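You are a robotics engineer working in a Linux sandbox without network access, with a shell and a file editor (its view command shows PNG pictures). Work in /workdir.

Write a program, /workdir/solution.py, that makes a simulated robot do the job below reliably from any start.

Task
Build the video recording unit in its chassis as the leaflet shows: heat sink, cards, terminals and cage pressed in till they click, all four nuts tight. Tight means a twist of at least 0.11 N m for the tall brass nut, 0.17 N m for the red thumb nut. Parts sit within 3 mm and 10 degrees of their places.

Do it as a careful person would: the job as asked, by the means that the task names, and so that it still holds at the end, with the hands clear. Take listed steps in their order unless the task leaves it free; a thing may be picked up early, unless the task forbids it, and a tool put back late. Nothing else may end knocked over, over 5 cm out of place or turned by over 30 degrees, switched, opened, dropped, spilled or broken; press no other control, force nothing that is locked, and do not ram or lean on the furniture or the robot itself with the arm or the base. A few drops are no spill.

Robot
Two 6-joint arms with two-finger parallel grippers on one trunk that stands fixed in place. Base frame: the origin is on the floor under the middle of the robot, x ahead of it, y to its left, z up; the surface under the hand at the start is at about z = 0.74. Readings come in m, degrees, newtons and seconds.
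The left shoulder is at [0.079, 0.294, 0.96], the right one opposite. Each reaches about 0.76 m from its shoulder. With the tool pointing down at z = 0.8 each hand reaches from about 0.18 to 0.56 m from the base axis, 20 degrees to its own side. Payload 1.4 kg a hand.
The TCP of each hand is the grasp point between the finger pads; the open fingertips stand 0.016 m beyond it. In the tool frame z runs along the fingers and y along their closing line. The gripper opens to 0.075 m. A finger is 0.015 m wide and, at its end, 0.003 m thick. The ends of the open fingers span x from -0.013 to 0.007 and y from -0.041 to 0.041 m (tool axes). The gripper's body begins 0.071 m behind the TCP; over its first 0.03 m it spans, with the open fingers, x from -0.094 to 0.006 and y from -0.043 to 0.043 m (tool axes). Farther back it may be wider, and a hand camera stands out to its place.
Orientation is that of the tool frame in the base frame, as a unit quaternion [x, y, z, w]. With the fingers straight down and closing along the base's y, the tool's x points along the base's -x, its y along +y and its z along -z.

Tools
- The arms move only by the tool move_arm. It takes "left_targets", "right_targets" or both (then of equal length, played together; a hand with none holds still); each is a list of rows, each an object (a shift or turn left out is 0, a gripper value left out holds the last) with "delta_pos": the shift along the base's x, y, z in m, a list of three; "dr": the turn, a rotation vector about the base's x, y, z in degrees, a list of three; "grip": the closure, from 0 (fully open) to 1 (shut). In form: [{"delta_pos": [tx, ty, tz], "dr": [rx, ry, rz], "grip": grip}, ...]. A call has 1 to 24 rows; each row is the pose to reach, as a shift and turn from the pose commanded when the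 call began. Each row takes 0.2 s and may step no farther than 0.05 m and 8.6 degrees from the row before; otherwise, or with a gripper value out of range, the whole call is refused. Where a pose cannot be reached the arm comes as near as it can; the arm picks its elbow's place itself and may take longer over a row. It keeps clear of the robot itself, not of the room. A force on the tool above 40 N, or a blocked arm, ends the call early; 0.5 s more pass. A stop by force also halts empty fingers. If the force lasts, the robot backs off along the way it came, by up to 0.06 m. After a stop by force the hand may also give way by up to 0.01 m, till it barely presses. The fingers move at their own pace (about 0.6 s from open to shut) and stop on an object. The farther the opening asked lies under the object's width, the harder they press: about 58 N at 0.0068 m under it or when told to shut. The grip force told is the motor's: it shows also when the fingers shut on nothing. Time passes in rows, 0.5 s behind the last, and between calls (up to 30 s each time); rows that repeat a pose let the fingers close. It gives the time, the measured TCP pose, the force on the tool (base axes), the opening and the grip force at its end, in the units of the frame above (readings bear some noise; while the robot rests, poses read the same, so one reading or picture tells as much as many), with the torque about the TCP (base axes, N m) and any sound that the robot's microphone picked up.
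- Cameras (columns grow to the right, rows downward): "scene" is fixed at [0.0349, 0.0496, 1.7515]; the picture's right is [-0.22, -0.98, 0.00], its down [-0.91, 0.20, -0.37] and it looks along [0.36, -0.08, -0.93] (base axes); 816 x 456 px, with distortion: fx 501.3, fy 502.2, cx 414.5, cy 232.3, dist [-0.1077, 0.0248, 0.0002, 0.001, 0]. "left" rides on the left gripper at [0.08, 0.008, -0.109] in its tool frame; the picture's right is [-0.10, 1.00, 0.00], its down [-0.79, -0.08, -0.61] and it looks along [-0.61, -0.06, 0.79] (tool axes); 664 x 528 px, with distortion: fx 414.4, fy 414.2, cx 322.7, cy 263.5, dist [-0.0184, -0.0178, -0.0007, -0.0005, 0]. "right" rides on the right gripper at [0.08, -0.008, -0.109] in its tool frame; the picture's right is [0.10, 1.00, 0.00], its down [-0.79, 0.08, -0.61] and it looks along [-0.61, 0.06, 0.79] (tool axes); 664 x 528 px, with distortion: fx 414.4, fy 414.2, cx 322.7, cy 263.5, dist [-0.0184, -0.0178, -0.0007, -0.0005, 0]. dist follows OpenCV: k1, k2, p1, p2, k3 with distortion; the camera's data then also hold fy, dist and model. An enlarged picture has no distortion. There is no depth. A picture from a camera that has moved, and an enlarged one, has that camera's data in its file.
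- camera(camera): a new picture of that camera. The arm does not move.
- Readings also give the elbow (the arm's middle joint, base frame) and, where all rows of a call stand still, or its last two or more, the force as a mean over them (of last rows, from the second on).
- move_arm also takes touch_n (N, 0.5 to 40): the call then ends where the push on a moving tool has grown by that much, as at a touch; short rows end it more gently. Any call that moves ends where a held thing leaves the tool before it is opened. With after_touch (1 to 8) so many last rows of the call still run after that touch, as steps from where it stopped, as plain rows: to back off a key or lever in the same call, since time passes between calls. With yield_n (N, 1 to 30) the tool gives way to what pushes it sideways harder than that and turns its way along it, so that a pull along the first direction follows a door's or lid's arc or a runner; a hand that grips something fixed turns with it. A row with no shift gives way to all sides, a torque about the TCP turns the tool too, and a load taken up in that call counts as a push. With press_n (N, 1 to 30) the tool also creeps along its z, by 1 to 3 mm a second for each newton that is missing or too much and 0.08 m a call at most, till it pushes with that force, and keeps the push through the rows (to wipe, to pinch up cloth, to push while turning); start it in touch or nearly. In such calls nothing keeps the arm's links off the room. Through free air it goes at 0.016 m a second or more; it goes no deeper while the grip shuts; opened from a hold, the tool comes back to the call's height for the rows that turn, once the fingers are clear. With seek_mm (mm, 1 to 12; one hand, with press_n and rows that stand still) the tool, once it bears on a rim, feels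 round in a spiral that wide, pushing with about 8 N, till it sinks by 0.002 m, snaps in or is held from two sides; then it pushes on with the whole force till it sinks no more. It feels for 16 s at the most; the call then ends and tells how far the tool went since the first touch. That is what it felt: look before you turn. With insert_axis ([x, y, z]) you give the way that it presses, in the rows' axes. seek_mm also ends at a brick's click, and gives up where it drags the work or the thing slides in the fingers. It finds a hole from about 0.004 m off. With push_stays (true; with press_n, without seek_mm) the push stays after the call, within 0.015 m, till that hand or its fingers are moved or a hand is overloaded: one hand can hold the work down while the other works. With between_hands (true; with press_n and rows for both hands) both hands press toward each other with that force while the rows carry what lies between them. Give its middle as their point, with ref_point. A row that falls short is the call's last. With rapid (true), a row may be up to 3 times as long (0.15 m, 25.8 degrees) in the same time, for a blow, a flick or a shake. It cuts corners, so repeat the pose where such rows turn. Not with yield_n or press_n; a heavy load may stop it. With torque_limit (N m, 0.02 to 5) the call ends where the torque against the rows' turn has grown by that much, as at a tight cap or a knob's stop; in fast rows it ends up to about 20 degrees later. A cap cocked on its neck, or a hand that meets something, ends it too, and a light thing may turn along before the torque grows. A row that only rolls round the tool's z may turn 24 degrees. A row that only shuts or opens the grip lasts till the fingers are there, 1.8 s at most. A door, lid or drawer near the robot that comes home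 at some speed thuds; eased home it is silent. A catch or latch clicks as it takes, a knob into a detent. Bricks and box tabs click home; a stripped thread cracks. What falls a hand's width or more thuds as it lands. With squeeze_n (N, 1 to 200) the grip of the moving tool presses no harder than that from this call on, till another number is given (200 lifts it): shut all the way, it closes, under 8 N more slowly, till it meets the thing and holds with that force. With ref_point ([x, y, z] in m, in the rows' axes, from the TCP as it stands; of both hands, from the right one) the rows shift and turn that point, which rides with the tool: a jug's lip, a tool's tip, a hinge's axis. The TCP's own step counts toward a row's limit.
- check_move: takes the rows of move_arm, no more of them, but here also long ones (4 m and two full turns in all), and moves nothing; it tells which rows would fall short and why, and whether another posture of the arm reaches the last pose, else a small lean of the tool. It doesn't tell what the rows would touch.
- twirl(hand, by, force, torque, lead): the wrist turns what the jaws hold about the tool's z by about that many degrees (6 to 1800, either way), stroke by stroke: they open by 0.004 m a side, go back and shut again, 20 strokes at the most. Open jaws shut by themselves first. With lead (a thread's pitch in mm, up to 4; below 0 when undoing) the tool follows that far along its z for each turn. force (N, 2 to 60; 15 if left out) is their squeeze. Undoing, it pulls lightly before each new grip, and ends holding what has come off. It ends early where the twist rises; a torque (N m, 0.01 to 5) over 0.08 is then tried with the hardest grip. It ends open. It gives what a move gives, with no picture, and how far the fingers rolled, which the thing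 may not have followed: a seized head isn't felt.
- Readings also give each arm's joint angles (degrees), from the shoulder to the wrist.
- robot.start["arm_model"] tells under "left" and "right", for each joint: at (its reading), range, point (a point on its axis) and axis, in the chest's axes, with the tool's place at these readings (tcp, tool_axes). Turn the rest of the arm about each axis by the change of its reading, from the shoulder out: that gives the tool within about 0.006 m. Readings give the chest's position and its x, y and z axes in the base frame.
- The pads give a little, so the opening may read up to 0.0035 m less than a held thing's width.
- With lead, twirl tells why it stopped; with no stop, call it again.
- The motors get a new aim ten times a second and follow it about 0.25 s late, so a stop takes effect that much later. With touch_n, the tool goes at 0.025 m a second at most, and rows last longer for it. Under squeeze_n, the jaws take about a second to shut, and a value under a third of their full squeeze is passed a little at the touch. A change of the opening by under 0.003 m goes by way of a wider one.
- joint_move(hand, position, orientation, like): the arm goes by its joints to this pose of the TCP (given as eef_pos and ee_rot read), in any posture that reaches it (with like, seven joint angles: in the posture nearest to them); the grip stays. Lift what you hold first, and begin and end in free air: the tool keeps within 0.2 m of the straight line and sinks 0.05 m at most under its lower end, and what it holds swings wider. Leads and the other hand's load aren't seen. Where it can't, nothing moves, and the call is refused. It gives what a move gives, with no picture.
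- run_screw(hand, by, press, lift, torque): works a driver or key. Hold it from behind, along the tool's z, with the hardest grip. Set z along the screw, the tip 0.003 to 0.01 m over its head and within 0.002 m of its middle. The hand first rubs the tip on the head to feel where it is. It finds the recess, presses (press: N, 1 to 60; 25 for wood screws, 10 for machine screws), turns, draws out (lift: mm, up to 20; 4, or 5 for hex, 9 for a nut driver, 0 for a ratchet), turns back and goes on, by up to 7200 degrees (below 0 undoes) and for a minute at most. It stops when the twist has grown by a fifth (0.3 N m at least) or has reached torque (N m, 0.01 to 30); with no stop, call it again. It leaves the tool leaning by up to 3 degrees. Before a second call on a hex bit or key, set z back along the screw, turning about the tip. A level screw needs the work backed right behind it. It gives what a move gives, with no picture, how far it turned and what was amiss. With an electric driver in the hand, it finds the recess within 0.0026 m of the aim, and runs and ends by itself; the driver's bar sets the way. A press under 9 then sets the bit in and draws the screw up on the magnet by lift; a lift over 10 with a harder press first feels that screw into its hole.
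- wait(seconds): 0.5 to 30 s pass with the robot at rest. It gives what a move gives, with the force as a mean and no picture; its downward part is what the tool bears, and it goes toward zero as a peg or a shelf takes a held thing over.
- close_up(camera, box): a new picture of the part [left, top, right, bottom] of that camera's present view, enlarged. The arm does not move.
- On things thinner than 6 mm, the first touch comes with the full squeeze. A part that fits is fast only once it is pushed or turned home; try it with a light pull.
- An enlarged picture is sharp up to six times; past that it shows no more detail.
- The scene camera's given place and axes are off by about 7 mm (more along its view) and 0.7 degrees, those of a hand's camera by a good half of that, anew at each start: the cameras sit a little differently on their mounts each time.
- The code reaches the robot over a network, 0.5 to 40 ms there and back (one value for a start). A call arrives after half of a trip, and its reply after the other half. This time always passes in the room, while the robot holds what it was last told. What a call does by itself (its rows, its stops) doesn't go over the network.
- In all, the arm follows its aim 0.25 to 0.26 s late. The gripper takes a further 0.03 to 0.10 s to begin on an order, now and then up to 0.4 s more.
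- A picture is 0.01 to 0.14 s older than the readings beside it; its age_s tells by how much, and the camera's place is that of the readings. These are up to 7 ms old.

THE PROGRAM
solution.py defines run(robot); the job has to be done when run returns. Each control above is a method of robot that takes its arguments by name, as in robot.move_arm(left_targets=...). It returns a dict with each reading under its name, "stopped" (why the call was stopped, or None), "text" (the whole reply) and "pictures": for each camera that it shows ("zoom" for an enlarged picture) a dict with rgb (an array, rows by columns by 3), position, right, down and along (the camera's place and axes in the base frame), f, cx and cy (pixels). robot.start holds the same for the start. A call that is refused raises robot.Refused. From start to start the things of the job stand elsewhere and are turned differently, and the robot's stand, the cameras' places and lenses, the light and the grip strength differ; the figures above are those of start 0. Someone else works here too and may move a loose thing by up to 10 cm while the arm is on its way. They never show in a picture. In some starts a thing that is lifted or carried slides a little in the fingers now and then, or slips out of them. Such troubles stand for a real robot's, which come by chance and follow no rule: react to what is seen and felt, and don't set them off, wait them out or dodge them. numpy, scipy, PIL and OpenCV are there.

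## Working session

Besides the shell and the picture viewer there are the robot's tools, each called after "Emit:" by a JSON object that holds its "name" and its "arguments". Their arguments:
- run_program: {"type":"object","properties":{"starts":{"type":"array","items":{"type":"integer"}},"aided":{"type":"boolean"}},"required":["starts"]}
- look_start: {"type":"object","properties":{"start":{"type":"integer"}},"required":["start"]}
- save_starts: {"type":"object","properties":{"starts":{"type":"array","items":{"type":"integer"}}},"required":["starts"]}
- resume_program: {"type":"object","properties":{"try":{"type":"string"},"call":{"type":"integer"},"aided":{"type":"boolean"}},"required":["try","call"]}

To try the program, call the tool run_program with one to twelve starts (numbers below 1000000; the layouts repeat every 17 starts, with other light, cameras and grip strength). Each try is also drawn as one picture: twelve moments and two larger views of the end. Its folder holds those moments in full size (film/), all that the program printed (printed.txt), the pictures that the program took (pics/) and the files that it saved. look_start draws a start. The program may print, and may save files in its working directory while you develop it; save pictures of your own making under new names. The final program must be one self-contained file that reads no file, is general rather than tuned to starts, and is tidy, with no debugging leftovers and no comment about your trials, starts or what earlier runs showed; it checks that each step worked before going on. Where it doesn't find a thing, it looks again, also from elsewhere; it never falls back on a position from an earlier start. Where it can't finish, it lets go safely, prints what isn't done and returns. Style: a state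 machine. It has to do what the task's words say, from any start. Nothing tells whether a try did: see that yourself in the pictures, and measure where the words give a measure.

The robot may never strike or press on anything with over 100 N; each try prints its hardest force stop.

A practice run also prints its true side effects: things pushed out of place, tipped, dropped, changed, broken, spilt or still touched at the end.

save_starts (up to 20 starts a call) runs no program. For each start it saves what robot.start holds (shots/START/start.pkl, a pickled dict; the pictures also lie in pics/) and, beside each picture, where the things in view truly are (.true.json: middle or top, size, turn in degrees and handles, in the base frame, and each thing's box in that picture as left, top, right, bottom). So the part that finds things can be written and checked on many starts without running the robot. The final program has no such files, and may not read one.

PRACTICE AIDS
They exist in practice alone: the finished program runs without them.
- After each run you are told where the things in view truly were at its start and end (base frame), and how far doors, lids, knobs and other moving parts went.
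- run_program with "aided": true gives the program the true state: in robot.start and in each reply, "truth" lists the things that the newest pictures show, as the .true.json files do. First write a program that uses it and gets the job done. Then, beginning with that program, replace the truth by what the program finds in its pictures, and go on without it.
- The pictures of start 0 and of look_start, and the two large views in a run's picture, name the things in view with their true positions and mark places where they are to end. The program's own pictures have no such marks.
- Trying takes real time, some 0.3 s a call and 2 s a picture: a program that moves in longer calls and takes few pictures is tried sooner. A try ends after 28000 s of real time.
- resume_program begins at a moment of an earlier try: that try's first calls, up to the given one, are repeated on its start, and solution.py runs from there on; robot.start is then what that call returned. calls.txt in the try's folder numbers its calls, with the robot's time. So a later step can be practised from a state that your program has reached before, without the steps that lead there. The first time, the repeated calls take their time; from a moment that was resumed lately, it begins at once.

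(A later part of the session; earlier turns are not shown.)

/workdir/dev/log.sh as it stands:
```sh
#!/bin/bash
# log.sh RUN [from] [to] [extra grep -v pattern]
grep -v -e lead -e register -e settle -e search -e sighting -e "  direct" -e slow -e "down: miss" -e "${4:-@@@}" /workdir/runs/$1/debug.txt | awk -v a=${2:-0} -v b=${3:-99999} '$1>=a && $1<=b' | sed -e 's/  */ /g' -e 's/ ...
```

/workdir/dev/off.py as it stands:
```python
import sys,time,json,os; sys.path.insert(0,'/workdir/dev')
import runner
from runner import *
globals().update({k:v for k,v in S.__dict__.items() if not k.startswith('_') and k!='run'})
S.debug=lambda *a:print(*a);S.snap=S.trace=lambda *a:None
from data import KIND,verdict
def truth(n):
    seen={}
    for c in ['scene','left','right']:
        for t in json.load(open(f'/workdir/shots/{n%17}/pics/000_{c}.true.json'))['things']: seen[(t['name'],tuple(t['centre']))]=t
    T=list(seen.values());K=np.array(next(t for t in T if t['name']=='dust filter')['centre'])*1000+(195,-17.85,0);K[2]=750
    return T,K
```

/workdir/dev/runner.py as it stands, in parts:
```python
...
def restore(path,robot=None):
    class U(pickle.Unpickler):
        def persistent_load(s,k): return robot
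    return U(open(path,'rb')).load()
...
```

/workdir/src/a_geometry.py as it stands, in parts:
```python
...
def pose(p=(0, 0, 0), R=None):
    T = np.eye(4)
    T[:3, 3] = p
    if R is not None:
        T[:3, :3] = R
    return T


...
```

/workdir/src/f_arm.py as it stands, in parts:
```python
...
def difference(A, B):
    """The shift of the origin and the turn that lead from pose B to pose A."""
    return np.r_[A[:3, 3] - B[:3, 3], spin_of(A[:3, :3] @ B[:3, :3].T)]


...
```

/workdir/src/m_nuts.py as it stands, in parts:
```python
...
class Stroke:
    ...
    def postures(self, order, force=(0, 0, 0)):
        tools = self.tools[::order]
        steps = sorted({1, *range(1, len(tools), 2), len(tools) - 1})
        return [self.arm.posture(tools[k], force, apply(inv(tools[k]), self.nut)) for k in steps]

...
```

```bash
cd /workdir && ls runs/028_start41/states | sed -n 1,70p | tr '\n' ' '; cat > tmp/r2.py <<'E'
import sys; sys.path.insert(0,'/workdir/dev')
from off import *
from builtins import print
for run,n in (('028_start41',217),('028_start58',231),('028_start58',260)):
    f=sorted(glob.glob(f'runs/{run}/states/{int(n):04d}*'))[0]
    job=restore(f);st=job.now.stroke;arm=st.arm
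    print(f,arm.side,'q',arm.q.round(1))
    print(np.array(st.postures(1,-1.5*Z)).round(1))
E
python tmp/r2.py; grep -n "^ *21[3-6]" runs/028_start41/calls.txt; ls runs/028_start41
```

```text
0051_next_step.pkl 0051_plan.pkl 0051_search.pkl 0067_plan.pkl 0070_plan.pkl 0099_plan.pkl 0104_locate.pkl 0115_plan.pkl 0164_next_step.pkl 0164_plan.pkl 0164_search.pkl 0195_reach_nut.pkl 0217_recover.pkl 0226_reach_nut.pkl 0246_recover.pkl 0255_reach_nut.pkl 0284_next_step.pkl 0284_plan.pkl 0284_search.pkl 0319_reach_nut.pkl 0347_locate.pkl 0347_next_step.pkl 0347_plan.pkl 0347_search.pkl 0353_plan.pkl 0353_search.pkl 0356_locate.pkl 0356_plan.pkl 0356_search.pkl 0365_plan.pkl 0365_search.pkl 0368_search.pkl 0372_search.pkl 0375_search.pkl 0378_search.pkl 0383_search.pkl runs/028_start41/states/0217_recover.pkl left q [-22.1  66.7  25.9  39.  -19.7  18.2]
[[-29.4  64.9  30.9  37.7  15.5 -15.1]
 [-28.1  62.9  35.1  34.1   9.2  -8.9]
 [-26.8  62.1  36.9  32.3   2.7  -2.9]
 [-25.4  62.2  36.9  32.3  -3.8   3. ]
 [-24.   63.2  34.9  33.9 -10.3   9.1]
 [-22.7  65.3  30.5  37.5 -16.6  15.3]
 [-22.1  66.9  27.2  40.1 -19.6  18.5]]
runs/028_start58/states/0231_recover.pkl left q [-23.3  63.1  32.8  33.8 -13.8  11.9]
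[[-28.8  63.5  33.8  35.5  12.4 -11.9]
 [-27.5  62.1  36.7  32.8   6.   -5.8]
 [-26.1  61.8  37.6  32.   -0.5   0.2]
 [-24.7  62.3  36.6  32.8  -7.    6.1]
 [-23.4  63.8  33.5  35.3 -13.4  12.3]]
runs/028_start58/states/0260_recover.pkl left q [-23.4  62.6  34.   32.1 -13.5  11.4]
[[-28.8  63.3  34.1  35.1  12.3 -11.8]
 [-27.4  62.   37.   32.5   5.9  -5.8]
 [-26.   61.7  37.8  31.7  -0.6   0.2]
 [-24.7  62.2  36.8  32.5  -7.1   6.2]
 [-23.3  63.8  33.7  35.1 -13.5  12.3]]
213:213 287.2 s move_arm
214:214 288.1 s move_arm
215:215 289.1 s move_arm
216:216 291.2 s move_arm
calls.txt
debug.txt
end.pkl
film
film.png
pics
printed.txt
snaps
solution.py
states
trace.pkl
```

```bash
cd /workdir && awk '$1>=208 && $1<=340' runs/028_start58/debug.txt | grep -v -e " true " -e register | sed -e 's/  */ /g' -e 's/\[ /[/g' | cut -c1-200; cat > tmp/r2.py <<'E'
import sys; sys.path.insert(0,'/workdir/dev')
from off import *
from builtins import print
for run,n in (('028_start41',217),('028_start58',231),('028_start58',260)):
    f=sorted(glob.glob(f'runs/{run}/states/{int(n):04d}*'))[0]
    job=restore(f);st=job.now.stroke;arm=st.arm
    print(f,arm.side,'q',arm.q.round(1),difference(arm.T,st.tools[-1]).round(1),arm.width,arm.force,arm.moment, arm.read[:3,3].round())
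E
python tmp/r2.py
```

```text
 212 281.1 settle [0.1 -0.8 1.2] 0.4
 216 285.4 at grip: miss [0.2 -0.4 1. ] 0.2 force [-1.4 1.4 -0.3]
 223 292.9 first twists [0.08 0.08 0.09 0.05 0.05] w 22.7 sq 56.3
 225 297.0 stroke 34 twist -0.02 off [0.5 0.7 -0.1 -0.5 -0.2 0.6] sq 56.4 
 227 301.3 stroke 68 twist -0.03 off [0.5 0.2 0.2 -0.3 -0.1 0.6] sq 57.2 
 229 305.6 stroke 101 twist -0.05 off [1.2 0.4 1.4 -0.3 -0.1 0. ] sq 57.3 
 230 307.4 !! move_arm left hand out of reach, approached as far as the arm can: row 1 (row 1: the arm can't take that pose from this posture; short by 0.0 m and 3.0 degrees
 231 308.4 TROUBLE in turn_nut: the arm was stopped at the nut
 235 312.8 settle [8.6 -5.4 23.4] 0.2
 237 315.4 settle [-0.1 0.7 -0.3] 0.2
 240 316.5 seated 0.87 c0.80 s0.92 n290 off [-0.5 -0.7 4.4 1. -0. 0. ]
 240 316.5 stroke left 33.75 lean 48
 245 321.5 settle [0.4 -1.3 1.6] 0.2
 249 325.7 at grip: miss [-1.1 -0.3 -1.6] 0.3 force [2. -0.6 0.7]
 256 333.3 first twists [0.06 0.03 0.09 0.02 0.01] w 22.6 sq 57.1
 258 337.6 stroke 135 twist 0.05 off [2.5 -1. 3.5 -0.8 -0.8 0.5] sq 56.4 
 259 338.9 !! move_arm left hand out of reach, approached as far as the arm can: row 1 (row 1: the arm can't take that pose from this posture; short by 0.0 m and 4.0 degrees
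 260 339.9 TROUBLE in turn_nut: the arm was stopped at the nut
 264 344.4 settle [8.4 -5.9 21.6] 0.2
 266 346.8 settle [0.9 0.3 1.6] 0.4
 269 347.7 MOVED left [0.7 1.1 0.3 -0.1 0.1 0.2]
 271 348.8 seated 0.87 c0.78 s0.91 n292 off [-0.4 -0.6 4.3 1.1 -0.2 0. ]
 271 348.8 stroke left 37.5 lean 48
 276 353.7 settle [-0.1 -0.5 0.6] 0.3
 280 358.2 at grip: miss [-0.8 0.6 -1.1] 0.5 force [8.9 -4.6 0.6]
 288 366.8 first twists [0.03 0.08 0.04 0.02 0.03 0.06] w 22.7 sq 57.1
 290 371.2 stroke 172 twist 0.05 off [2.1 0.8 1. -0.4 -0.1 0.3] sq 57.2 
 292 375.9 stroke 210 twist 0.03 off [2.3 0.2 3.4 -0.7 -0.6 0.1] sq 57.1 
 294 380.6 stroke 248 twist 0.01 off [2.4 -0.1 2.4 -0.6 -0.5 0.1] sq 57.3 
 296 385.3 stroke 285 twist 0.06 off [1.5 0.9 0.5 -0.2 -0.2 0.2] sq 56.9 
 298 390.0 stroke 322 twist 0.08 off [2.4 0.6 2.6 -0.5 -0.4 0.2] sq 57.3 
 300 394.5 stroke 360 twist -0.05 off [1.4 1.9 0.9 -0. -0.1 0. ] sq 56.8 
 302 399.6 stroke 398 twist 0.04 off [1.7 0.7 0.7 -0.3 -0.2 0.3] sq 57.1 
 304 404.3 stroke 435 twist 0.03 off [1.9 -0.5 4.1 -0.7 -0.6 0.3] sq 57.0 
 306 409.0 stroke 472 twist 0.03 off [1.9 1.1 1.2 -0.4 -0.4 0.6] sq 56.8 
 308 413.6 stroke 510 twist 0.02 off [1.9 0.7 3.2 -0.5 -0.3 0.2] sq 57.3 
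 310 418.1 stroke 548 twist -0.01 off [1.1 -1.3 3.3 -0.5 -0.2 -0. ] sq 57.4 
 311 420.2 !! move_arm left hand out of reach, approached as far as the arm can: row 1 (row 1: the arm is stretched; short by 0.0 m and 3.0 degrees)
 312 421.2 TROUBLE in turn_nut: the arm was stopped at the nut
 316 425.7 settle [8.8 -5.9 23.7] 0.4
 318 428.3 settle [0.3 -0.3 1.1] 0.3
 322 430.2 seated 0.85 c0.79 s0.89 n285 off [-0.2 -0.4 3.3 1.1 -0.3 0. ]
 322 430.2 stroke left 33.75 lean 48
 326 435.1 settle [0.5 -1. 0.8] 0.4
 328 437.7 at grip: miss [-0.6 -0.9 0.7] 0.3 force [-0.4 -0.6 0.4]
 335 445.5 first twists [0.07 0.04 0.1 0.04 -0.01] w 22.4 sq 56.3
 336 446.8 !! move_arm left hand out of reach, approached as far as the arm can: row 1 (row 1: the arm can't take that pose from this posture; short by 0.0 m and 3.0 degrees
 337 447.9 TROUBLE in turn_nut: the arm was stopped at the nut
runs/028_start41/states/0217_recover.pkl left q [-22.1  66.7  25.9  39.  -19.7  18.2] [ 1.3 -0.3 -0.6 -0.1  0.   0.3] 29.6 [ 0.1  0.4 -0.4] [ 0.   -0.03  0.  ] [657.  11. 865.]
runs/028_start58/states/0231_recover.pkl left q [-23.3  63.1  32.8  33.8 -13.8  11.9] [ 1.1 -0.4  2.6 -0.5 -0.1  0.2] 30.099999999999998 [-1.5  1.1 -0.2] [-0.04 -0.03  0.01] [656.  10. 869.]
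runs/028_start58/states/0260_recover.pkl left q [-23.4  62.6  34.   32.1 -13.5  11.4] [ 2.3 -1.6  3.1 -0.9 -0.7  0.6] 30.5 [ 2.1 -0.8  1.2] [-0.01  0.02  0.03] [657.   9. 870.]
```

```bash
cd /workdir && grep -h "!!" runs/0[12]*/debug.txt | sed -e 's/^ *[0-9]* *[0-9.]* *//' -e 's/[0-9.]\+/N/g' | sort | uniq -c | sort -rn | head -20; grep -n '!!' dev/runner.py; grep -h "out of reach" runs/0*/printed.txt | head -5 | cut -c1-600
```

```text
     27 !! move_arm stopped in row N (right hand): the arm was blocked; the commanded pose is now the measured one
     13 !! move_arm stops so far: N
     13 !! move_arm stopped in row N (left hand): the held thing left the tool; the commanded pose is now the measured one
      8 !! move_arm stopped in row N (left hand): the arm was blocked; the commanded pose is now the measured one
      6 !! move_arm stopped in row N (right hand): the arm was blocked (hand on something outside); the commanded pose is now the measured one
      6 !! move_arm stopped in row N (left hand): the arm was blocked; the commanded pose is now the measured one | left joints allow a turn about the tool's z of: [N, -N] / stops so far: N / stopped in row N (left hand): the arm was blocked; the commanded pose is now the measured one
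      5 !! move_arm stopped in row N (right hand): the held thing left the tool; the commanded pose is now the measured one
      5 !! move_arm left hand out of reach, approached as far as the arm can: row N (row N: the arm is stretched; short by N m and N degrees)
      4 !! move_arm left hand out of reach, approached as far as the arm can: row N (row N: the arm can't take that pose from this posture; short by N m and N degrees
      3 !! move_arm stopped in row N (right hand): the force on the tool passed its limit at N N (the readings are from after the stop); the commanded pose is now the me
      3 !! move_arm stopped in row N (left hand): the force on the tool passed its limit at N N (the readings are from after the stop); the commanded pose is now the mea
      3 !! move_arm right hand out of reach, approached as far as the arm can: row N (row N: the arm would meet the robot's body; short by N m and N degrees)
      3 !! move_arm left hand out of reach, approached as far as the arm can: row N (row N: the arm would meet the robot's body; short by N m and N degrees)
      2 !! wait stopped (left hand): the force on the tool passed its limit at N N (the readings are from after the stop); the commanded pose is now the measured one
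      2 !! move_arm stops so far: N / stopped in row N (left hand): the arm was blocked; the commanded pose is now the measured one
      2 !! move_arm right hand out of reach, approached as far as the arm can: row N (row N: joint N at its end (N is at the shoulder); short by N m and N degrees
      1 !! move_arm stopped in row N (right hand): the force on the tool passed its limit at N N (the readings are from after the stop); the commanded pose is now the m
      1 !! move_arm stopped in row N (left hand): the held thing left the tool; the commanded pose is now the measured one | left joints allow a turn about the tool's z of: [N, -N] / stops so far: N / stopped in row N (left hand): the held thing left the tool; the commanded pose is now the measured one
      1 !! move_arm stopped in row N (left hand): the force on the tool passed its limit at N N (the readings are from after the stop); the commanded pose is now the me
      1 !! move_arm stopped in row N (left hand): the arm was blocked (hand on something outside); the commanded pose is now the measured one
19:            if k not in('camera','close_up') and odd: debug('  !!',k,odd[0][:150])
```

```bash
cd /workdir && dev/log.sh 028_start26 0 700 | grep -v " true " | sed -n 1,200p | grep -v "stroke [0-9]* twist" | cut -c1-170 | head -90
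```

```text
 59 79.3 == lid [0. 0. 20.]
 59 79.3 plan 23.8 right w28 lean 37>36 onto seat [8. -224. 41.] > [3. 0. 20.]
 64 90.4 seen 0.87 c0.88 s0.69 moved 4.8 0.6
 68 95.9 at grip: miss [0. 0.1 0.2] 0.1 force [-2.4 0.1 -0.2]
 69 96.9 closed: width 28.8 of 28.0 squeeze 55.3 miss [-0.2 0.8 -0.3]
 75 104.2 MOVED right [0.2 -0.4 -1.4 -0.1 0.4 0.]
 77 105.3 held 0.69/0.70 e134/136 from anchor [0.3 -0.4 0.8 0.5 -0.5 0.5] 
 82 110.6 held 0.75/0.76 e154/161 from anchor [0.1 -0.4 1.8 0.3 -0.6 0.4] 
 84 114.3 lowered to 7.0: [-0.2 0.1 12.5 0. -0.2 -0.2] 
 86 116.1 push 2: off [-0.2 -0.8 4.7] turn [-0. 0. -0.2] F [-0.6 0.5 0.3] w 27.7 
 88 116.1 held 0.73/0.83 e148/176 from anchor [-3.5 -0.2 8.5 0.8 -0.9 0.7] SLID
 88 116.1 seen at [0.2 0.7 4.2 -0.2 0.5 -0.4]
 90 123.0 wiggle: off [0.2 0.2 0.4] turn [0. 0. -0.6] 
 94 127.1 push 8: off [-0.6 -1.4 2.3] turn [-0.4 0.3 -0.6] F [0.4 0.2 5.] w 27.7 
 96 127.1 held 0.85/0.85 e187/189 from anchor [-0. 0.1 0.1 0.3 -0.2 0.3] 
 96 127.1 seen at [-0.9 0.4 3.1 -0.2 0.6 -0.8]
 104 134.0 seated 0.86 c0.88 s0.71 n615 off [0.2 -1.9 -1. -2.6 0.6 -0.2]
 104 134.0 == red nut [53. -24.5 86.]
 104 134.0 plan 14.8 right w24 lean 2>0 onto ground [-136. -259. 8.] > [-25. -180. 0.]
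 108 148.4 seen 0.92 c0.86 s0.09 moved 1.4 1.9
 110 152.2 at grip: miss [0.5 -0.5 0.7] 0.1 force [0.5 -0.2 0.5]
 111 153.1 closed: width 22.8 of 24.0 squeeze 55.3 miss [0.4 -0.4 1.1]
 117 159.1 held 0.81/0.81 e37/37 from anchor [0.6 0.1 0.3 -0. 0.8 -0.] 
 120 160.4 held 0.79/0.81 e37/37 from anchor [0.8 0.1 0.4 -0.1 -1. -0.] 
 121 162.6 lowered to 0.0: [0.3 -0. -0.2 -0.1 -0.1 -0.] 
 125 166.8 plan 7.4 right w24 lean 39>39 onto seat [-25. -180. 7.] > [53. -24. 86.]
 130 175.8 seen 0.78 c0.85 s1.00 moved 2.7 0.2
 132 179.0 at grip: miss [1.1 0.4 0.8] 0.6 force [-1.3 0.3 0.3]
 133 179.9 closed: width 22.8 of 24.0 squeeze 55.0 miss [0.2 0.4 0.7]
 137 187.0 UNSTEADY right [0. 0.3 -0.3 0.3 -0. 0.2] [-0.7 -0.2 -2.3 -0.1 0.4 -0.1]
 140 188.0 held 0.87/0.87 e37/37 from anchor [-0.1 0. 0.2 -0. -0.4 0.] 
 142 190.7 UNSTEADY right [-0. -0.3 1.2 -0.4 0.1 -0.] [-2.1 -1.1 -3.9 -0.2 0.6 0.]
 147 193.6 held 0.89/0.89 e39/39 from anchor [-0.1 0. 0.2 -0. -0.2 0.] 
 149 197.1 lowered to 3.5: [3. 1.4 11.9 0.4 -1. -0.] 
 151 198.8 push 2: off [0.3 -1.6 0.1] turn [-0.3 0. -0.3] F [-0.6 -0.6 1.1] w 22.7 
 153 198.8 held 0.89/0.89 e41/41 from anchor [-0.1 0. 0.1 -0. -0.3 -0.] 
 153 198.8 seen at [0.4 -1.1 5.8 0. -1. 0.]
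 155 201.3 UNSTEADY right [-0.2 0. -0.1 -0. 0.1 -0.] [1.2 -1.5 0.4 0.1 -0.1 -0.1]
 161 205.8 seated 0.85 c0.65 s0.92 n273 off [1.3 -1.4 4.3 0.5 0.6 -0.]
 161 205.8 stroke right 93.75 lean 54
 163 209.1 UNSTEADY right [-0.1 1.2 0.5 4.7 0.1 -0.1] [-16.5 -8. -30. -2.7 5.8 0.1]
 164 210.1 UNSTEADY right [0. -0. -0.5 -0.1 -0. 0.1] [2.4 1.3 4. 0.3 -0.6 -0.]
 172 217.2 at grip: miss [0.2 -0.5 0.8] 0.1 force [-2.2 -0.9 -0.7]
 174 221.8 UNSTEADY right [-0.1 0.5 -1.3 0.3 0.3 -0.6] [3.1 0.2 2.6 0.3 -0.9 0.4]
 184 232.2 first twists [0.03 0.17 0.03 0.06 0.03 0.06 0.06 -0.11] w 22.5 sq 55.5
 209 327.1 TROUBLE in turn_nut: the fingers did not close on the nut
 211 329.0 UNSTEADY right [0.2 -0.1 0.1 -0.4 0.6 -0.4] [-0.6 3.1 1.4 0.5 -0.5 0.8]
 215 333.3 UNSTEADY right [-0.1 -3. 5.1 -2.9 0. 0.1] [-0.9 -1.3 5.2 0.3 -0.7 -0.2]
 219 336.3 seated 0.79 c0.75 s0.85 n276 off [1. 0.2 1. 1.6 0.7 0.]
 219 336.3 stroke right 93.75 lean 54
 221 341.2 UNSTEADY right [0. -0. -0.6 -0.1 -0.2 -0.] [3. 1.4 4.8 0.2 -0.7 -0.1]
 228 346.9 at grip: miss [-0. -0.8 -1.3] 0.3 force [-3.2 -2.1 0.1]
 230 351.4 UNSTEADY right [-0.1 0.1 0.3 0.1 0.1 -0.] [-1.2 -1.3 -2.8 -0. 0.5 -0.]
 240 361.8 first twists [0.04 0. -0. 0.02 0.12 0.06 0.07 -0.02] w 22.6 sq 55.1
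 241 366.1 TROUBLE in turn_nut: the fingers did not close on the nut
 247 371.9 MOVED right [-0.5 -1. -0.6 0. -0.1 -0.1]
 249 373.0 MOVED right [-0.5 -1. -0.6 0. -0.1 -0.1]
 252 374.1 seated 0.25 c0.50 s0.87 n289 off [1.4 -0.5 1.8 0.4 0.2 0.]
 254 381.4 UNSTEADY right [0. 0. -0.3 -0. -0.1 0.] [1.2 0.4 1.6 0.1 -0.3 -0.1]
 260 387.9 located 0.81 c0.80 s0.95 at [52.6 -25.3 86.8] up [-0.02 0.01 1.]
 260 387.9 stroke right 93.75 lean 54
 268 398.1 at grip: miss [0.8 -0.2 -1.9] 0.2 force [-7.6 -3.4 0.7]
 270 402.7 UNSTEADY right [-0. -0. 0.3 0. 0. -0.1] [-1.1 -0.5 -1.7 -0.1 0.3 0.]
 280 413.1 first twists [0.03 0.06 0.05 0.08 0.11 -0. 0.05 -0.02] w 22.0 sq 55.0
 281 417.3 TROUBLE in turn_nut: the fingers did not close on the nut
 286 421.0 seated 0.25 c0.39 s0.85 n280 off [0.2 -0. 1.1 1.7 0.9 -0.]
 292 431.1 located 0.82 c0.79 s0.97 at [52.6 -25.7 87.1] up [-0.01 0.01 1.]
 292 431.1 stroke right 93.75 lean 54
 302 444.0 at grip: miss [0.8 0.9 -1.3] 0.2 force [-0.7 -1.3 1.1]
 304 448.8 UNSTEADY right [-0.2 0.2 -0.1 0.4 0. -0.1] [-0.6 -1.9 -2. -0.1 0.4 -0.1]
 314 459.1 first twists [0.05 0.08 0.07 0.04 0.04 0.05 0.13 -0.1] w 22.8 sq 54.6
 315 463.2 TROUBLE in turn_nut: the fingers did not close on the nut
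 320 466.9 seated 0.78 c0.75 s0.85 n291 off [-0.5 0.3 0.9 1.3 0.3 0.]
 320 466.9 stroke right 86.25 lean 54
 332 480.7 at grip: miss [0.2 0.2 2.4] 0.3 force [1.5 0.7 0.1]
 334 485.1 UNSTEADY right [-0.1 0. 0.1 -0.1 -0.1 0.] [0.6 -1.4 -0.8 -0.1 0. -0.2]
 344 495.2 first twists [0. 0.02 0.01 0.05 0.02 0.03 0.11 -0.03] w 22.7 sq 55.0
 369 563.7 test 1901 twists [0.3 0.6 0.48 0.42 0.94 0.65 0.28 0.39] sq 55.2 
 379 572.0 seated 0.90 c0.61 s0.54 n165 off [-0.1 -1. 0.2 0.2 -0.7 0.]
 379 572.0 == red nut [-53. -24.5 86.]
 379 572.0 plan 13.6 right w24 lean 12>12 onto ground [-269. -309. 2.] > [-193. 99. 12.]
 383 580.4 seen 0.82 c0.87 s1.00 moved 1.5 1.9
 387 586.3 at grip: miss [-0.5 0.7 -0.4] 0.3 force [1. 0.1 -0.4]
 388 587.2 closed: width 22.4 of 24.0 squeeze 54.7 miss [-0.8 -0.1 -1.1]
 393 594.0 held 0.84/0.84 e37/37 from anchor [0.6 -0. 0.9 -0. 0.5 -0.1] 
 397 596.5 held 0.81/0.81 e37/37 from anchor [0.6 -0. 0.9 0. 0.5 -0.1] 
 399 599.4 lowered to 0.0: [1.1 0.9 0.7 0.1 -0.2 -0.1] 
 404 605.1 plan 5.8 right w24 lean 45>45 onto seat [-200. 98. 12.] > [-53. -24. 86.]
 408 609.6 seen 0.81 c0.75 s1.00 moved 2.6 0.8
 410 612.9 at grip: miss [0.9 0.9 1.3] 0.3 force [-1.3 -0.6 0.1]
```

```bash
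cd /workdir && awk '$1>=184 && $1<=370' runs/028_start26/debug.txt | grep -e "stroke [0-9]* twist" -e TROUBLE -e "!!" | sed -e 's/  */ /g' -e 's/\[ /[/g' | cut -c1-200; cat > tmp/r2.py <<'E'
import sys; sys.path.insert(0,'/workdir/dev')
from off import *
from builtins import print
for run,n in (('028_start26',209),('028_start26',241),('028_start26',281),('028_start26',315)):
    f=sorted(glob.glob(f'runs/{run}/states/{int(n):04d}*'))[0]
    job=restore(f);st=job.now.stroke;arm=st.arm
    print(f,arm.side,'q',arm.q.round(1),difference(arm.T,st.tools[0]).round(1),arm.width,arm.squeeze,arm.force,arm.moment)
print(np.array(st.postures(1)).round(1))
print((inv(pose(st.nut))@st.tools[0]).round(2))
E
python tmp/r2.py
```

```text
 186 240.2 stroke 94 twist -0.05 off [-7. -12.6 -23.4 -2.5 3.3 -1.4] sq 54.6 
 188 247.6 stroke 188 twist -0.07 off [-5.9 -11.3 -19.5 -2.4 2.9 -0.8] sq 54.9 
 190 255.3 stroke 281 twist -0.08 off [-6.3 -11.8 -18.6 -2.7 2.7 -1.1] sq 54.4 
 192 262.9 stroke 375 twist -0.10 off [-7.3 -13. -22.9 -3. 3.5 -0.9] sq 54.3 
 194 270.1 stroke 469 twist -0.12 off [-7.2 -12.3 -23.4 -2.4 3.4 -1.2] sq 55.3 
 196 277.4 stroke 562 twist -0.11 off [-7.7 -12.3 -23. -2.3 3.5 -1.1] sq 55.7 
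 198 285.0 stroke 656 twist -0.02 off [-3.8 -10.3 -12.6 -2.1 1.8 -1.2] sq 54.8 
 200 292.6 stroke 750 twist -0.02 off [-2.5 -9. -11.6 -2. 1.5 -1. ] sq 55.0 
 202 300.1 stroke 844 twist -0.12 off [-15. -7.8 -26.3 -2.2 5. -0.1] sq 54.6 
 204 307.6 stroke 938 twist -0.10 off [-6.2 -11.8 -20.8 -2.8 2.7 -1. ] sq 55.2 
 206 315.4 stroke 1031 twist -0.08 off [-7.4 -12.5 -21.3 -2.5 3.6 -1.2] sq 55.3 
 208 322.9 stroke 1125 twist -0.12 off [-6.7 -12.6 -22.7 -1.9 3.4 -1.2] sq 54.7 
 209 327.1 TROUBLE in turn_nut: the fingers did not close on the nut
 241 366.1 TROUBLE in turn_nut: the fingers did not close on the nut
 281 417.3 TROUBLE in turn_nut: the fingers did not close on the nut
 315 463.2 TROUBLE in turn_nut: the fingers did not close on the nut
 346 502.2 stroke 1211 twist 0.03 off [3.5 -2.6 1.2 -0.2 -0.5 -0.3] sq 55.0 
 348 509.1 stroke 1298 twist 0.01 off [3.2 -2.6 3. -0.3 -0.4 -0.4] sq 54.6 
 350 516.2 stroke 1384 twist -0.02 off [3.1 -2.5 3.8 -0. -0.4 -0.5] sq 55.2 
 352 523.0 stroke 1470 twist -0.05 off [1.2 -2.7 0.5 -0.3 0.2 -0.9] sq 55.0 
 354 530.3 stroke 1556 twist -0.01 off [3.2 -2.7 3. -0.1 -0.4 -0.4] sq 55.2 
 356 537.4 stroke 1642 twist -0.03 off [3.1 -2.6 3.9 -0.2 -0.5 -0.1] sq 55.2 
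 358 544.5 stroke 1729 twist 0.13 off [4.3 -3. 5.6 -0.6 -0.3 0.1] sq 55.1 
 360 551.5 stroke 1815 twist 0.37 off [2.3 -2.6 3.2 -0.3 0.8 2. ] sq 54.9 
runs/028_start26/states/0209_recover.pkl right q [ 16.3  70.   21.4  57.3  42.8 -43.6] [-4.6  3.5 -4.5  0.5  1.5  0.4] 19.400000000000002 55.2 [12.   3.1 -0.5] [-0.08  0.41  0.05]
runs/028_start26/states/0241_recover.pkl right q [ 16.3  67.6  24.4  52.   42.9 -43.9] [ 7.2  7.7 11.   1.6 -2.4  0.9] 0.1 39.4 [10.5  2.4  3.7] [-0.04  0.03 -0.03]
runs/028_start26/states/0281_recover.pkl right q [ 16.2  67.5  24.2  53.   42.1 -43.7] [ 7.   3.3  9.9  1.  -1.9  0.1] 0.0 40.8 [8.8 2.4 3.8] [-0.02  0.06 -0.02]
runs/028_start26/states/0315_recover.pkl right q [ 16.2  68.8  22.5  54.   41.8 -43.8] [ 7.3  2.9  5.4  0.6 -1.4  0.1] 0.2 42.1 [11.2  3.8  2.3] [-0.11  0.02 -0.03]
[[ 16.7  63.5  33.8  46.8  38.9 -39.5]
 [ 17.8  58.5  44.3  36.8  33.1 -31.8]
 [ 19.1  55.3  51.2  29.8  26.7 -24.8]
 [ 20.5  53.1  55.9  24.9  19.9 -18.5]
 [ 22.1  51.7  58.9  21.7  12.9 -12.6]
 [ 23.7  51.   60.4  20.1   5.6  -7. ]
 [ 25.4  50.9  60.6  20.   -1.7  -1.4]
 [ 27.   51.4  59.4  21.3  -8.9   4.2]
 [ 28.6  52.6  56.7  24.1 -16.   10. ]
 [ 30.   54.6  52.5  28.6 -22.9  16.1]
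 [ 31.4  57.6  46.1  35.1 -29.3  22.9]
 [ 32.5  62.   36.7  44.2 -35.3  30.3]
 [ 33.5  69.8  20.3  58.1 -40.6  38.8]]
[[-0.19 -0.95  0.26 -2.8 ]
 [-0.56  0.32  0.77 -8.24]
 [-0.81  0.   -0.59 15.82]
 [ 0.    0.    0.    1.  ]]
```

```bash
cd /workdir; grep -c UNSTEADY runs/028*/debug.txt runs/027*/debug.txt | tr '\n' ' '
```

```text
runs/028_start17/debug.txt:3 runs/028_start20/debug.txt:4 runs/028_start25/debug.txt:6 runs/028_start26/debug.txt:14 runs/028_start35/debug.txt:4 runs/028_start36/debug.txt:3 runs/028_start41/debug.txt:3 runs/028_start47/debug.txt:1 runs/028_start52/debug.txt:1 runs/028_start53/debug.txt:6 runs/028_start58/debug.txt:2 runs/028_start64/debug.txt:1 runs/027_start15/debug.txt:8 runs/027_start16/debug.txt:7 runs/027_start18/debug.txt:8 runs/027_start19/debug.txt:29 runs/027_start21/debug.txt:8 runs/027_start22/debug.txt:7 runs/027_start23/debug.txt:2 runs/027_start24/debug.txt:14 runs/027_start3/debug.txt:2 runs/027_start30/debug.txt:4 runs/027_start8/debug.txt:30 runs/027_start9/debug.txt:34 
```

View /workdir/runs/028_start26/film.png

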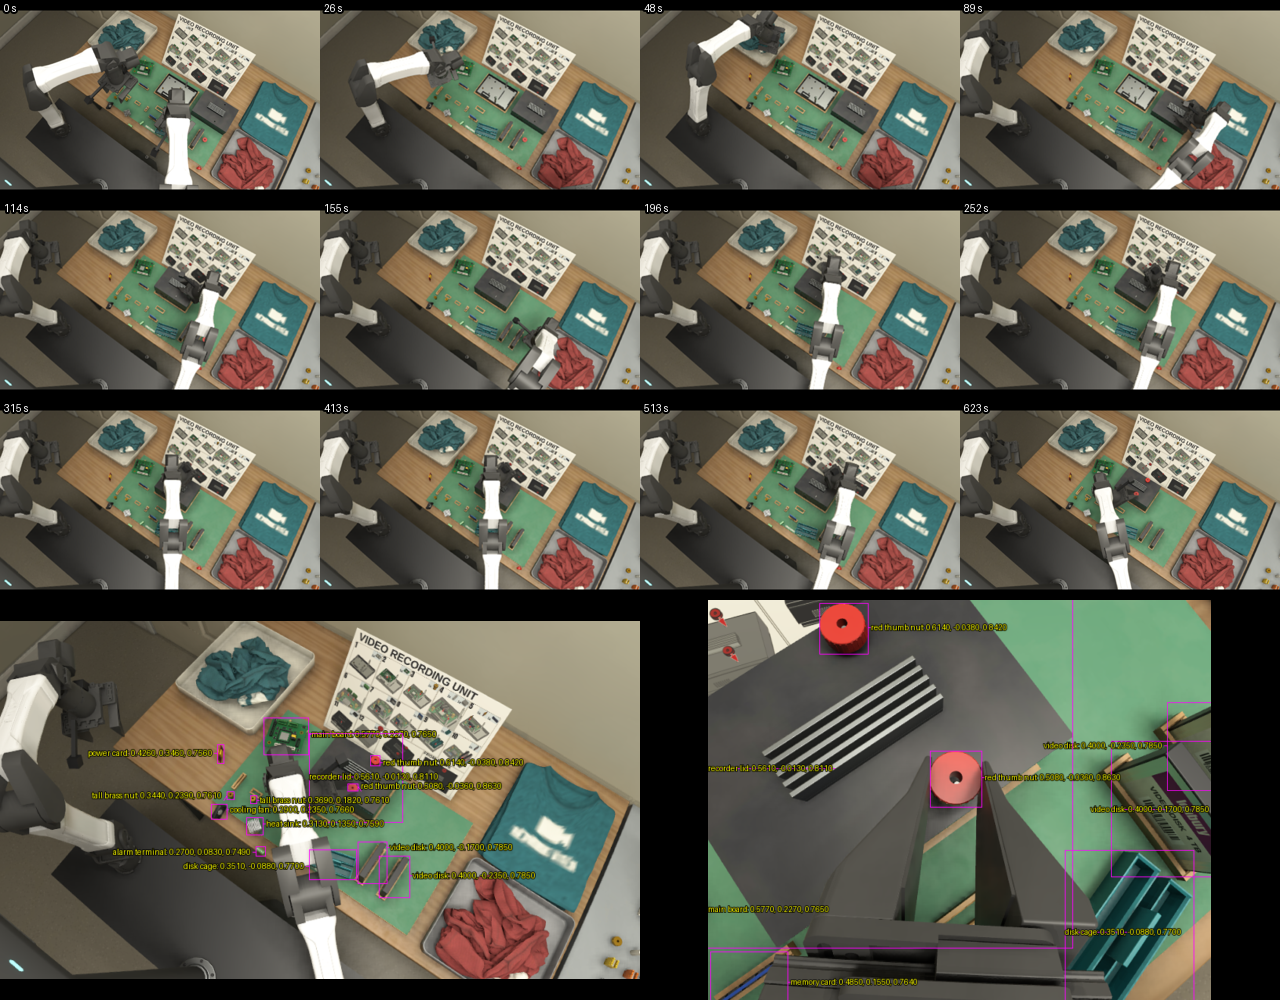

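```bash
cd /workdir && (timeout 500 python dev/pt.py 13 "15,16" v | cut -c1-1500) ; dev/log.sh 028_start47 200 240 | head -30
```

```text
== 13 [-100.   50.] 15red [direct 1.7; pick [(1.2), (1.3)] seat [(1.2), (2.0)]; 2l w24 27>26 e63/42 s11] 16red [direct 2.1; pick [(5.3), (2.0)] seat [(1.0), (1.0)]; 2r w24 21>21 e114/51 s16] 5s
 204 301.8 first twists [0.05 0.11 0.05 0.01 0.06 0.06 0.08 0.05] w 22.3 sq 50.1
 206 310.4 stroke 105 twist 0.01 off [0.7 1.6 -0.1 0.4 -0.2 0.2] sq 50.5 
 208 318.7 stroke 210 twist -0.03 off [0.4 1.7 -0.2 0.4 -0. 0.3] sq 50.0 
 214 325.8 == red nut [-53. -24.5 86.]
 218 342.2 true [-273.0, -201.2, -3.0] yaw -80.0 tilt 0 [-10.0, 4.0]
 221 347.8 true [-273.0, -201.2, -3.0] yaw -80.0 tilt 0 [-10.0, 4.0]
 221 347.8 located 0.73 c0.88 s1.00 at [-272.8 -200.9 -7.9] up [0. 0. 1.]
 221 347.8 no plan, so it is something else
 227 379.7 true [-273.0, -201.2, -3.0] yaw -80.0 tilt 0 [-10.0, 4.0]
 231 387.6 true [-273.0, -201.2, -3.0] yaw -80.0 tilt 0 [-10.0, 4.0]
 231 387.6 located 0.78 c0.87 s1.00 at [-272.8 -200.6 -9.1] up [-0.01 -0.01 1.]
 231 387.6 no plan, so it is something else
```

```bash
cd /workdir && dev/log.sh 028_start53 200 380 | grep -v "stroke [0-9]* twist" | cut -c1-220 | head -70
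```

```text
 205 284.0 true [30.0, -4.2, 27.0] yaw -69.0 tilt 0 [16.0, 38.0]
 205 284.0 true [-25.0, 74.8, 26.0] yaw 155.0 tilt 0 [15.0, 37.0]
 205 284.0 seated 0.78 c0.57 s0.83 n213 off [0.3 0.4 3.3 0.4 0.2 -0.]
 205 284.0 stroke right 26.25 lean 42
 210 295.4 true [30.0, -4.2, 27.0] yaw -69.0 tilt 0 [16.0, 38.0]
 210 295.4 true [-25.0, 74.8, 26.0] yaw 155.0 tilt 0 [15.0, 37.0]
 212 298.3 at grip: miss [0.2 0.1 -0.2] 0.2 force [-0.1 -0.2 0.2]
 219 305.7 first twists [0.03 0.04 0.05 0.03] w 14.5 sq 58.7
 229 319.9 == lid [0. 0. 20.]
 229 319.9 plan 55.2 right w28 lean 8>0 onto ground [8. -225. 42.] > [-135. -202. 0.]
 233 327.4 true [8.0, -225.2, 41.0] yaw -90.0 tilt 0 [0.0, 83.0]
 233 327.4 seen 0.91 c0.87 s0.69 moved 0.7 0.3
 237 333.2 at grip: miss [-1.3 0.3 -0.3] 0.3 force [-3. 0.5 0.2]
 238 334.4 closed: width 29.1 of 28.0 squeeze 46.7 miss [-0.9 -0.8 -0.3]
 242 342.5 !! move_arm right hand out of reach, approached as far as the arm can: row 16 (row 16: joint 4 at its end (1 is at the shoulder); short by 0.003 m and 4.0 degrees
 243 343.5 TROUBLE in carry: the arm was stopped on its way
 250 349.6 true [-133.0, -203.2, 69.0] yaw -180.0 tilt 1 [25.0, 112.0]
 250 349.6 held 0.84/0.84 e176/176 from anchor [-0.2 -0.1 1.6 -0.7 0.1 -0.1] 
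 254 352.9 true [-135.0, -204.2, 51.0] yaw 180.0 tilt 0 [8.0, 93.0]
 254 352.9 held 0.86/0.86 e181/181 from anchor [-0.2 -0.1 1.6 -0.7 0.2 -0.1] 
 256 356.8 lowered to 0.0: [1.6 -1.3 8. -0.3 -0.6 -0.2] 
 263 364.6 plan 39.1 right w28 lean 57>57 onto seat [-135. -202. 42.] > [3. 0. 20.]
 266 370.3 true [-142.0, -205.2, 49.0] yaw 180.0 tilt 0 [8.0, 91.0]
 266 370.3 seen 0.47 c0.79 s0.33 moved 34.6 122.8
 269 376.5 plan 36.6 right w28 lean 57>57 onto seat [-142. -204. 50.] > [3. 0. 20.]
 272 384.9 true [-142.0, -205.2, 49.0] yaw 180.0 tilt 0 [8.0, 91.0]
 272 384.9 seen 0.73 c0.85 s0.18 moved 1.3 0.9
 278 392.2 at grip: miss [0.7 0.3 0.5] 0.1 force [0.6 0.9 -0.3]
 279 393.4 closed: width 27.5 of 28.0 squeeze 47.6 miss [0.4 -0.6 0.5]
 283 401.4 !! move_arm right hand out of reach, approached as far as the arm can: row 16 (row 16: the arm can't take that pose from this posture; short by 0.004 m and 1.0 de
 284 402.4 UNSTEADY right [-0. -0.7 0.2 0.5 0. -0.1] [-2.1 -0.6 4.7 0. 0. 0.]
 285 403.4 UNSTEADY right [0. -1.1 1.9 -1.2 0. 0.3] [-0.1 0.3 1.8 0.1 -0.2 -0.1]
 286 404.4 TROUBLE in carry: the arm was stopped on its way
 288 406.8 UNSTEADY right [0.2 -0. -1.2 0.6 -0.1 0.1] [0. 2. 6.4 0. -0.6 0.1]
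 293 410.1 true [-7.0, -4.2, 138.0] yaw -91.0 tilt 6 [89.0, 187.0]
 293 410.1 held 0.13/0.64 e-27/57 from anchor [4.7 0.1 8.7 -0. 0.5 0.2] SLID
 299 416.2 true [-6.0, -5.2, 77.0] yaw -90.0 tilt 3 [31.0, 123.0]
 299 416.2 held 0.72/0.75 e70/75 from anchor [1.2 0. -1.9 -0.1 0.3 0.1] 
 304 419.6 true [0.0, -4.2, 80.0] yaw -90.0 tilt 4 [33.0, 127.0]
 304 419.6 held 0.72/0.84 e71/87 from anchor [2.8 -0.1 -4.5 -0.2 0.2 0.1] SLID
 306 423.2 lowered to 7.0: [0.1 1.9 16.6 1. -0.4 -0.4] 
 308 424.9 push 2: off [-0.3 1.2 8.5] turn [1. -0.1 -0.3] F [-2. 0.3 1.2] w 27.4 
 310 424.9 true [0.0, -2.2, 78.0] yaw -91.0 tilt 3 [31.0, 124.0]
 310 424.9 held 0.84/0.84 e89/90 from anchor [0. -0. -0.1 -0.1 0.2 0.1] 
 310 424.9 seen at [-0.5 0.6 15.5 0.8 0.1 -0.3]
 313 432.8 wiggle: off [-8.9 -3.1 -1.8] turn [-0.4 1.6 -0.6] 
 315 434.6 push 8: off [-9.2 -4. 4.] turn [-0.3 1.6 -1.1] F [3.5 1.2 7.5] w 27.5 
 317 434.6 true [-8.0, -5.2, 75.0] yaw -91.0 tilt 2 [29.0, 121.0]
 317 434.6 held 0.86/0.87 e91/92 from anchor [-0.3 -0.1 0.1 -0.5 1.4 0.6] 
 317 434.6 seen at [-10.2 -5.5 11. -1.5 2.3 -1.]
 319 443.1 wiggle: off [-10.2 -4.3 0.3] turn [-0.4 1.8 -0.9] 
 320 443.8 push 8: off [-10.7 -2.4 4.1] turn [0. 1.9 -0.9] F [5. -1. 8.4] w 27.5 
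 322 443.8 true [-8.0, -4.2, 75.0] yaw -91.0 tilt 1 [32.0, 119.0]
 322 443.8 held 0.85/0.85 e86/88 from anchor [-0.4 -0.1 0.1 -0.6 1.8 0.7] 
 322 443.8 seen at [-10.9 -3. 11. -0.4 2.1 -0.9]
 322 443.8 TROUBLE in lower: the lid does not go in
 325 447.9 TROUBLE in carry: no free way for the arm
 327 451.2 plan 31.4 right w28 lean 57>57 onto seat [-142. -205. 50.] > [3. 0. 20.]
 330 454.7 true [-5.0, -3.2, 149.0] yaw -91.0 tilt 6 [100.0, 197.0]
 330 454.7 held 0.86/0.86 e88/88 from anchor [-0.3 -0.1 0. -0.6 1.8 0.7] 
 336 460.6 true [0.0, -1.2, 80.0] yaw -90.0 tilt 3 [34.0, 126.0]
 336 460.6 held 0.85/0.85 e86/86 from anchor [-0.3 -0.1 0. -0.6 1.8 0.7] 
 337 463.1 lowered to 7.0: [-0.3 2.1 9.6 0.4 -0.1 0.1] 
 339 464.8 push 2: off [-0.7 1.5 1.4] turn [0.4 -0.1 -0.1] F [5.3 -0.1 -0.9] w 27.5 
 341 464.8 true [0.0, -0.2, 70.0] yaw -90.0 tilt 3 [24.0, 116.0]
 341 464.8 held 0.84/0.84 e86/86 from anchor [-0.3 -0.2 0. -0.6 1.5 0.7] 
 341 464.8 seen at [-0.7 1.8 8.4 0.6 -0. -0.]
 343 471.6 wiggle: off [-1.5 1. -0.9] turn [0.2 0.1 0.2] 
 347 475.9 push 8: off [-2.8 1.4 4.3] turn [0.8 0.4 -0.5] F [-0.1 1.5 3.8] w 27.7 
 349 475.9 true [-1.0, -0.2, 68.0] yaw -90.0 tilt 3 [22.0, 114.0]
```

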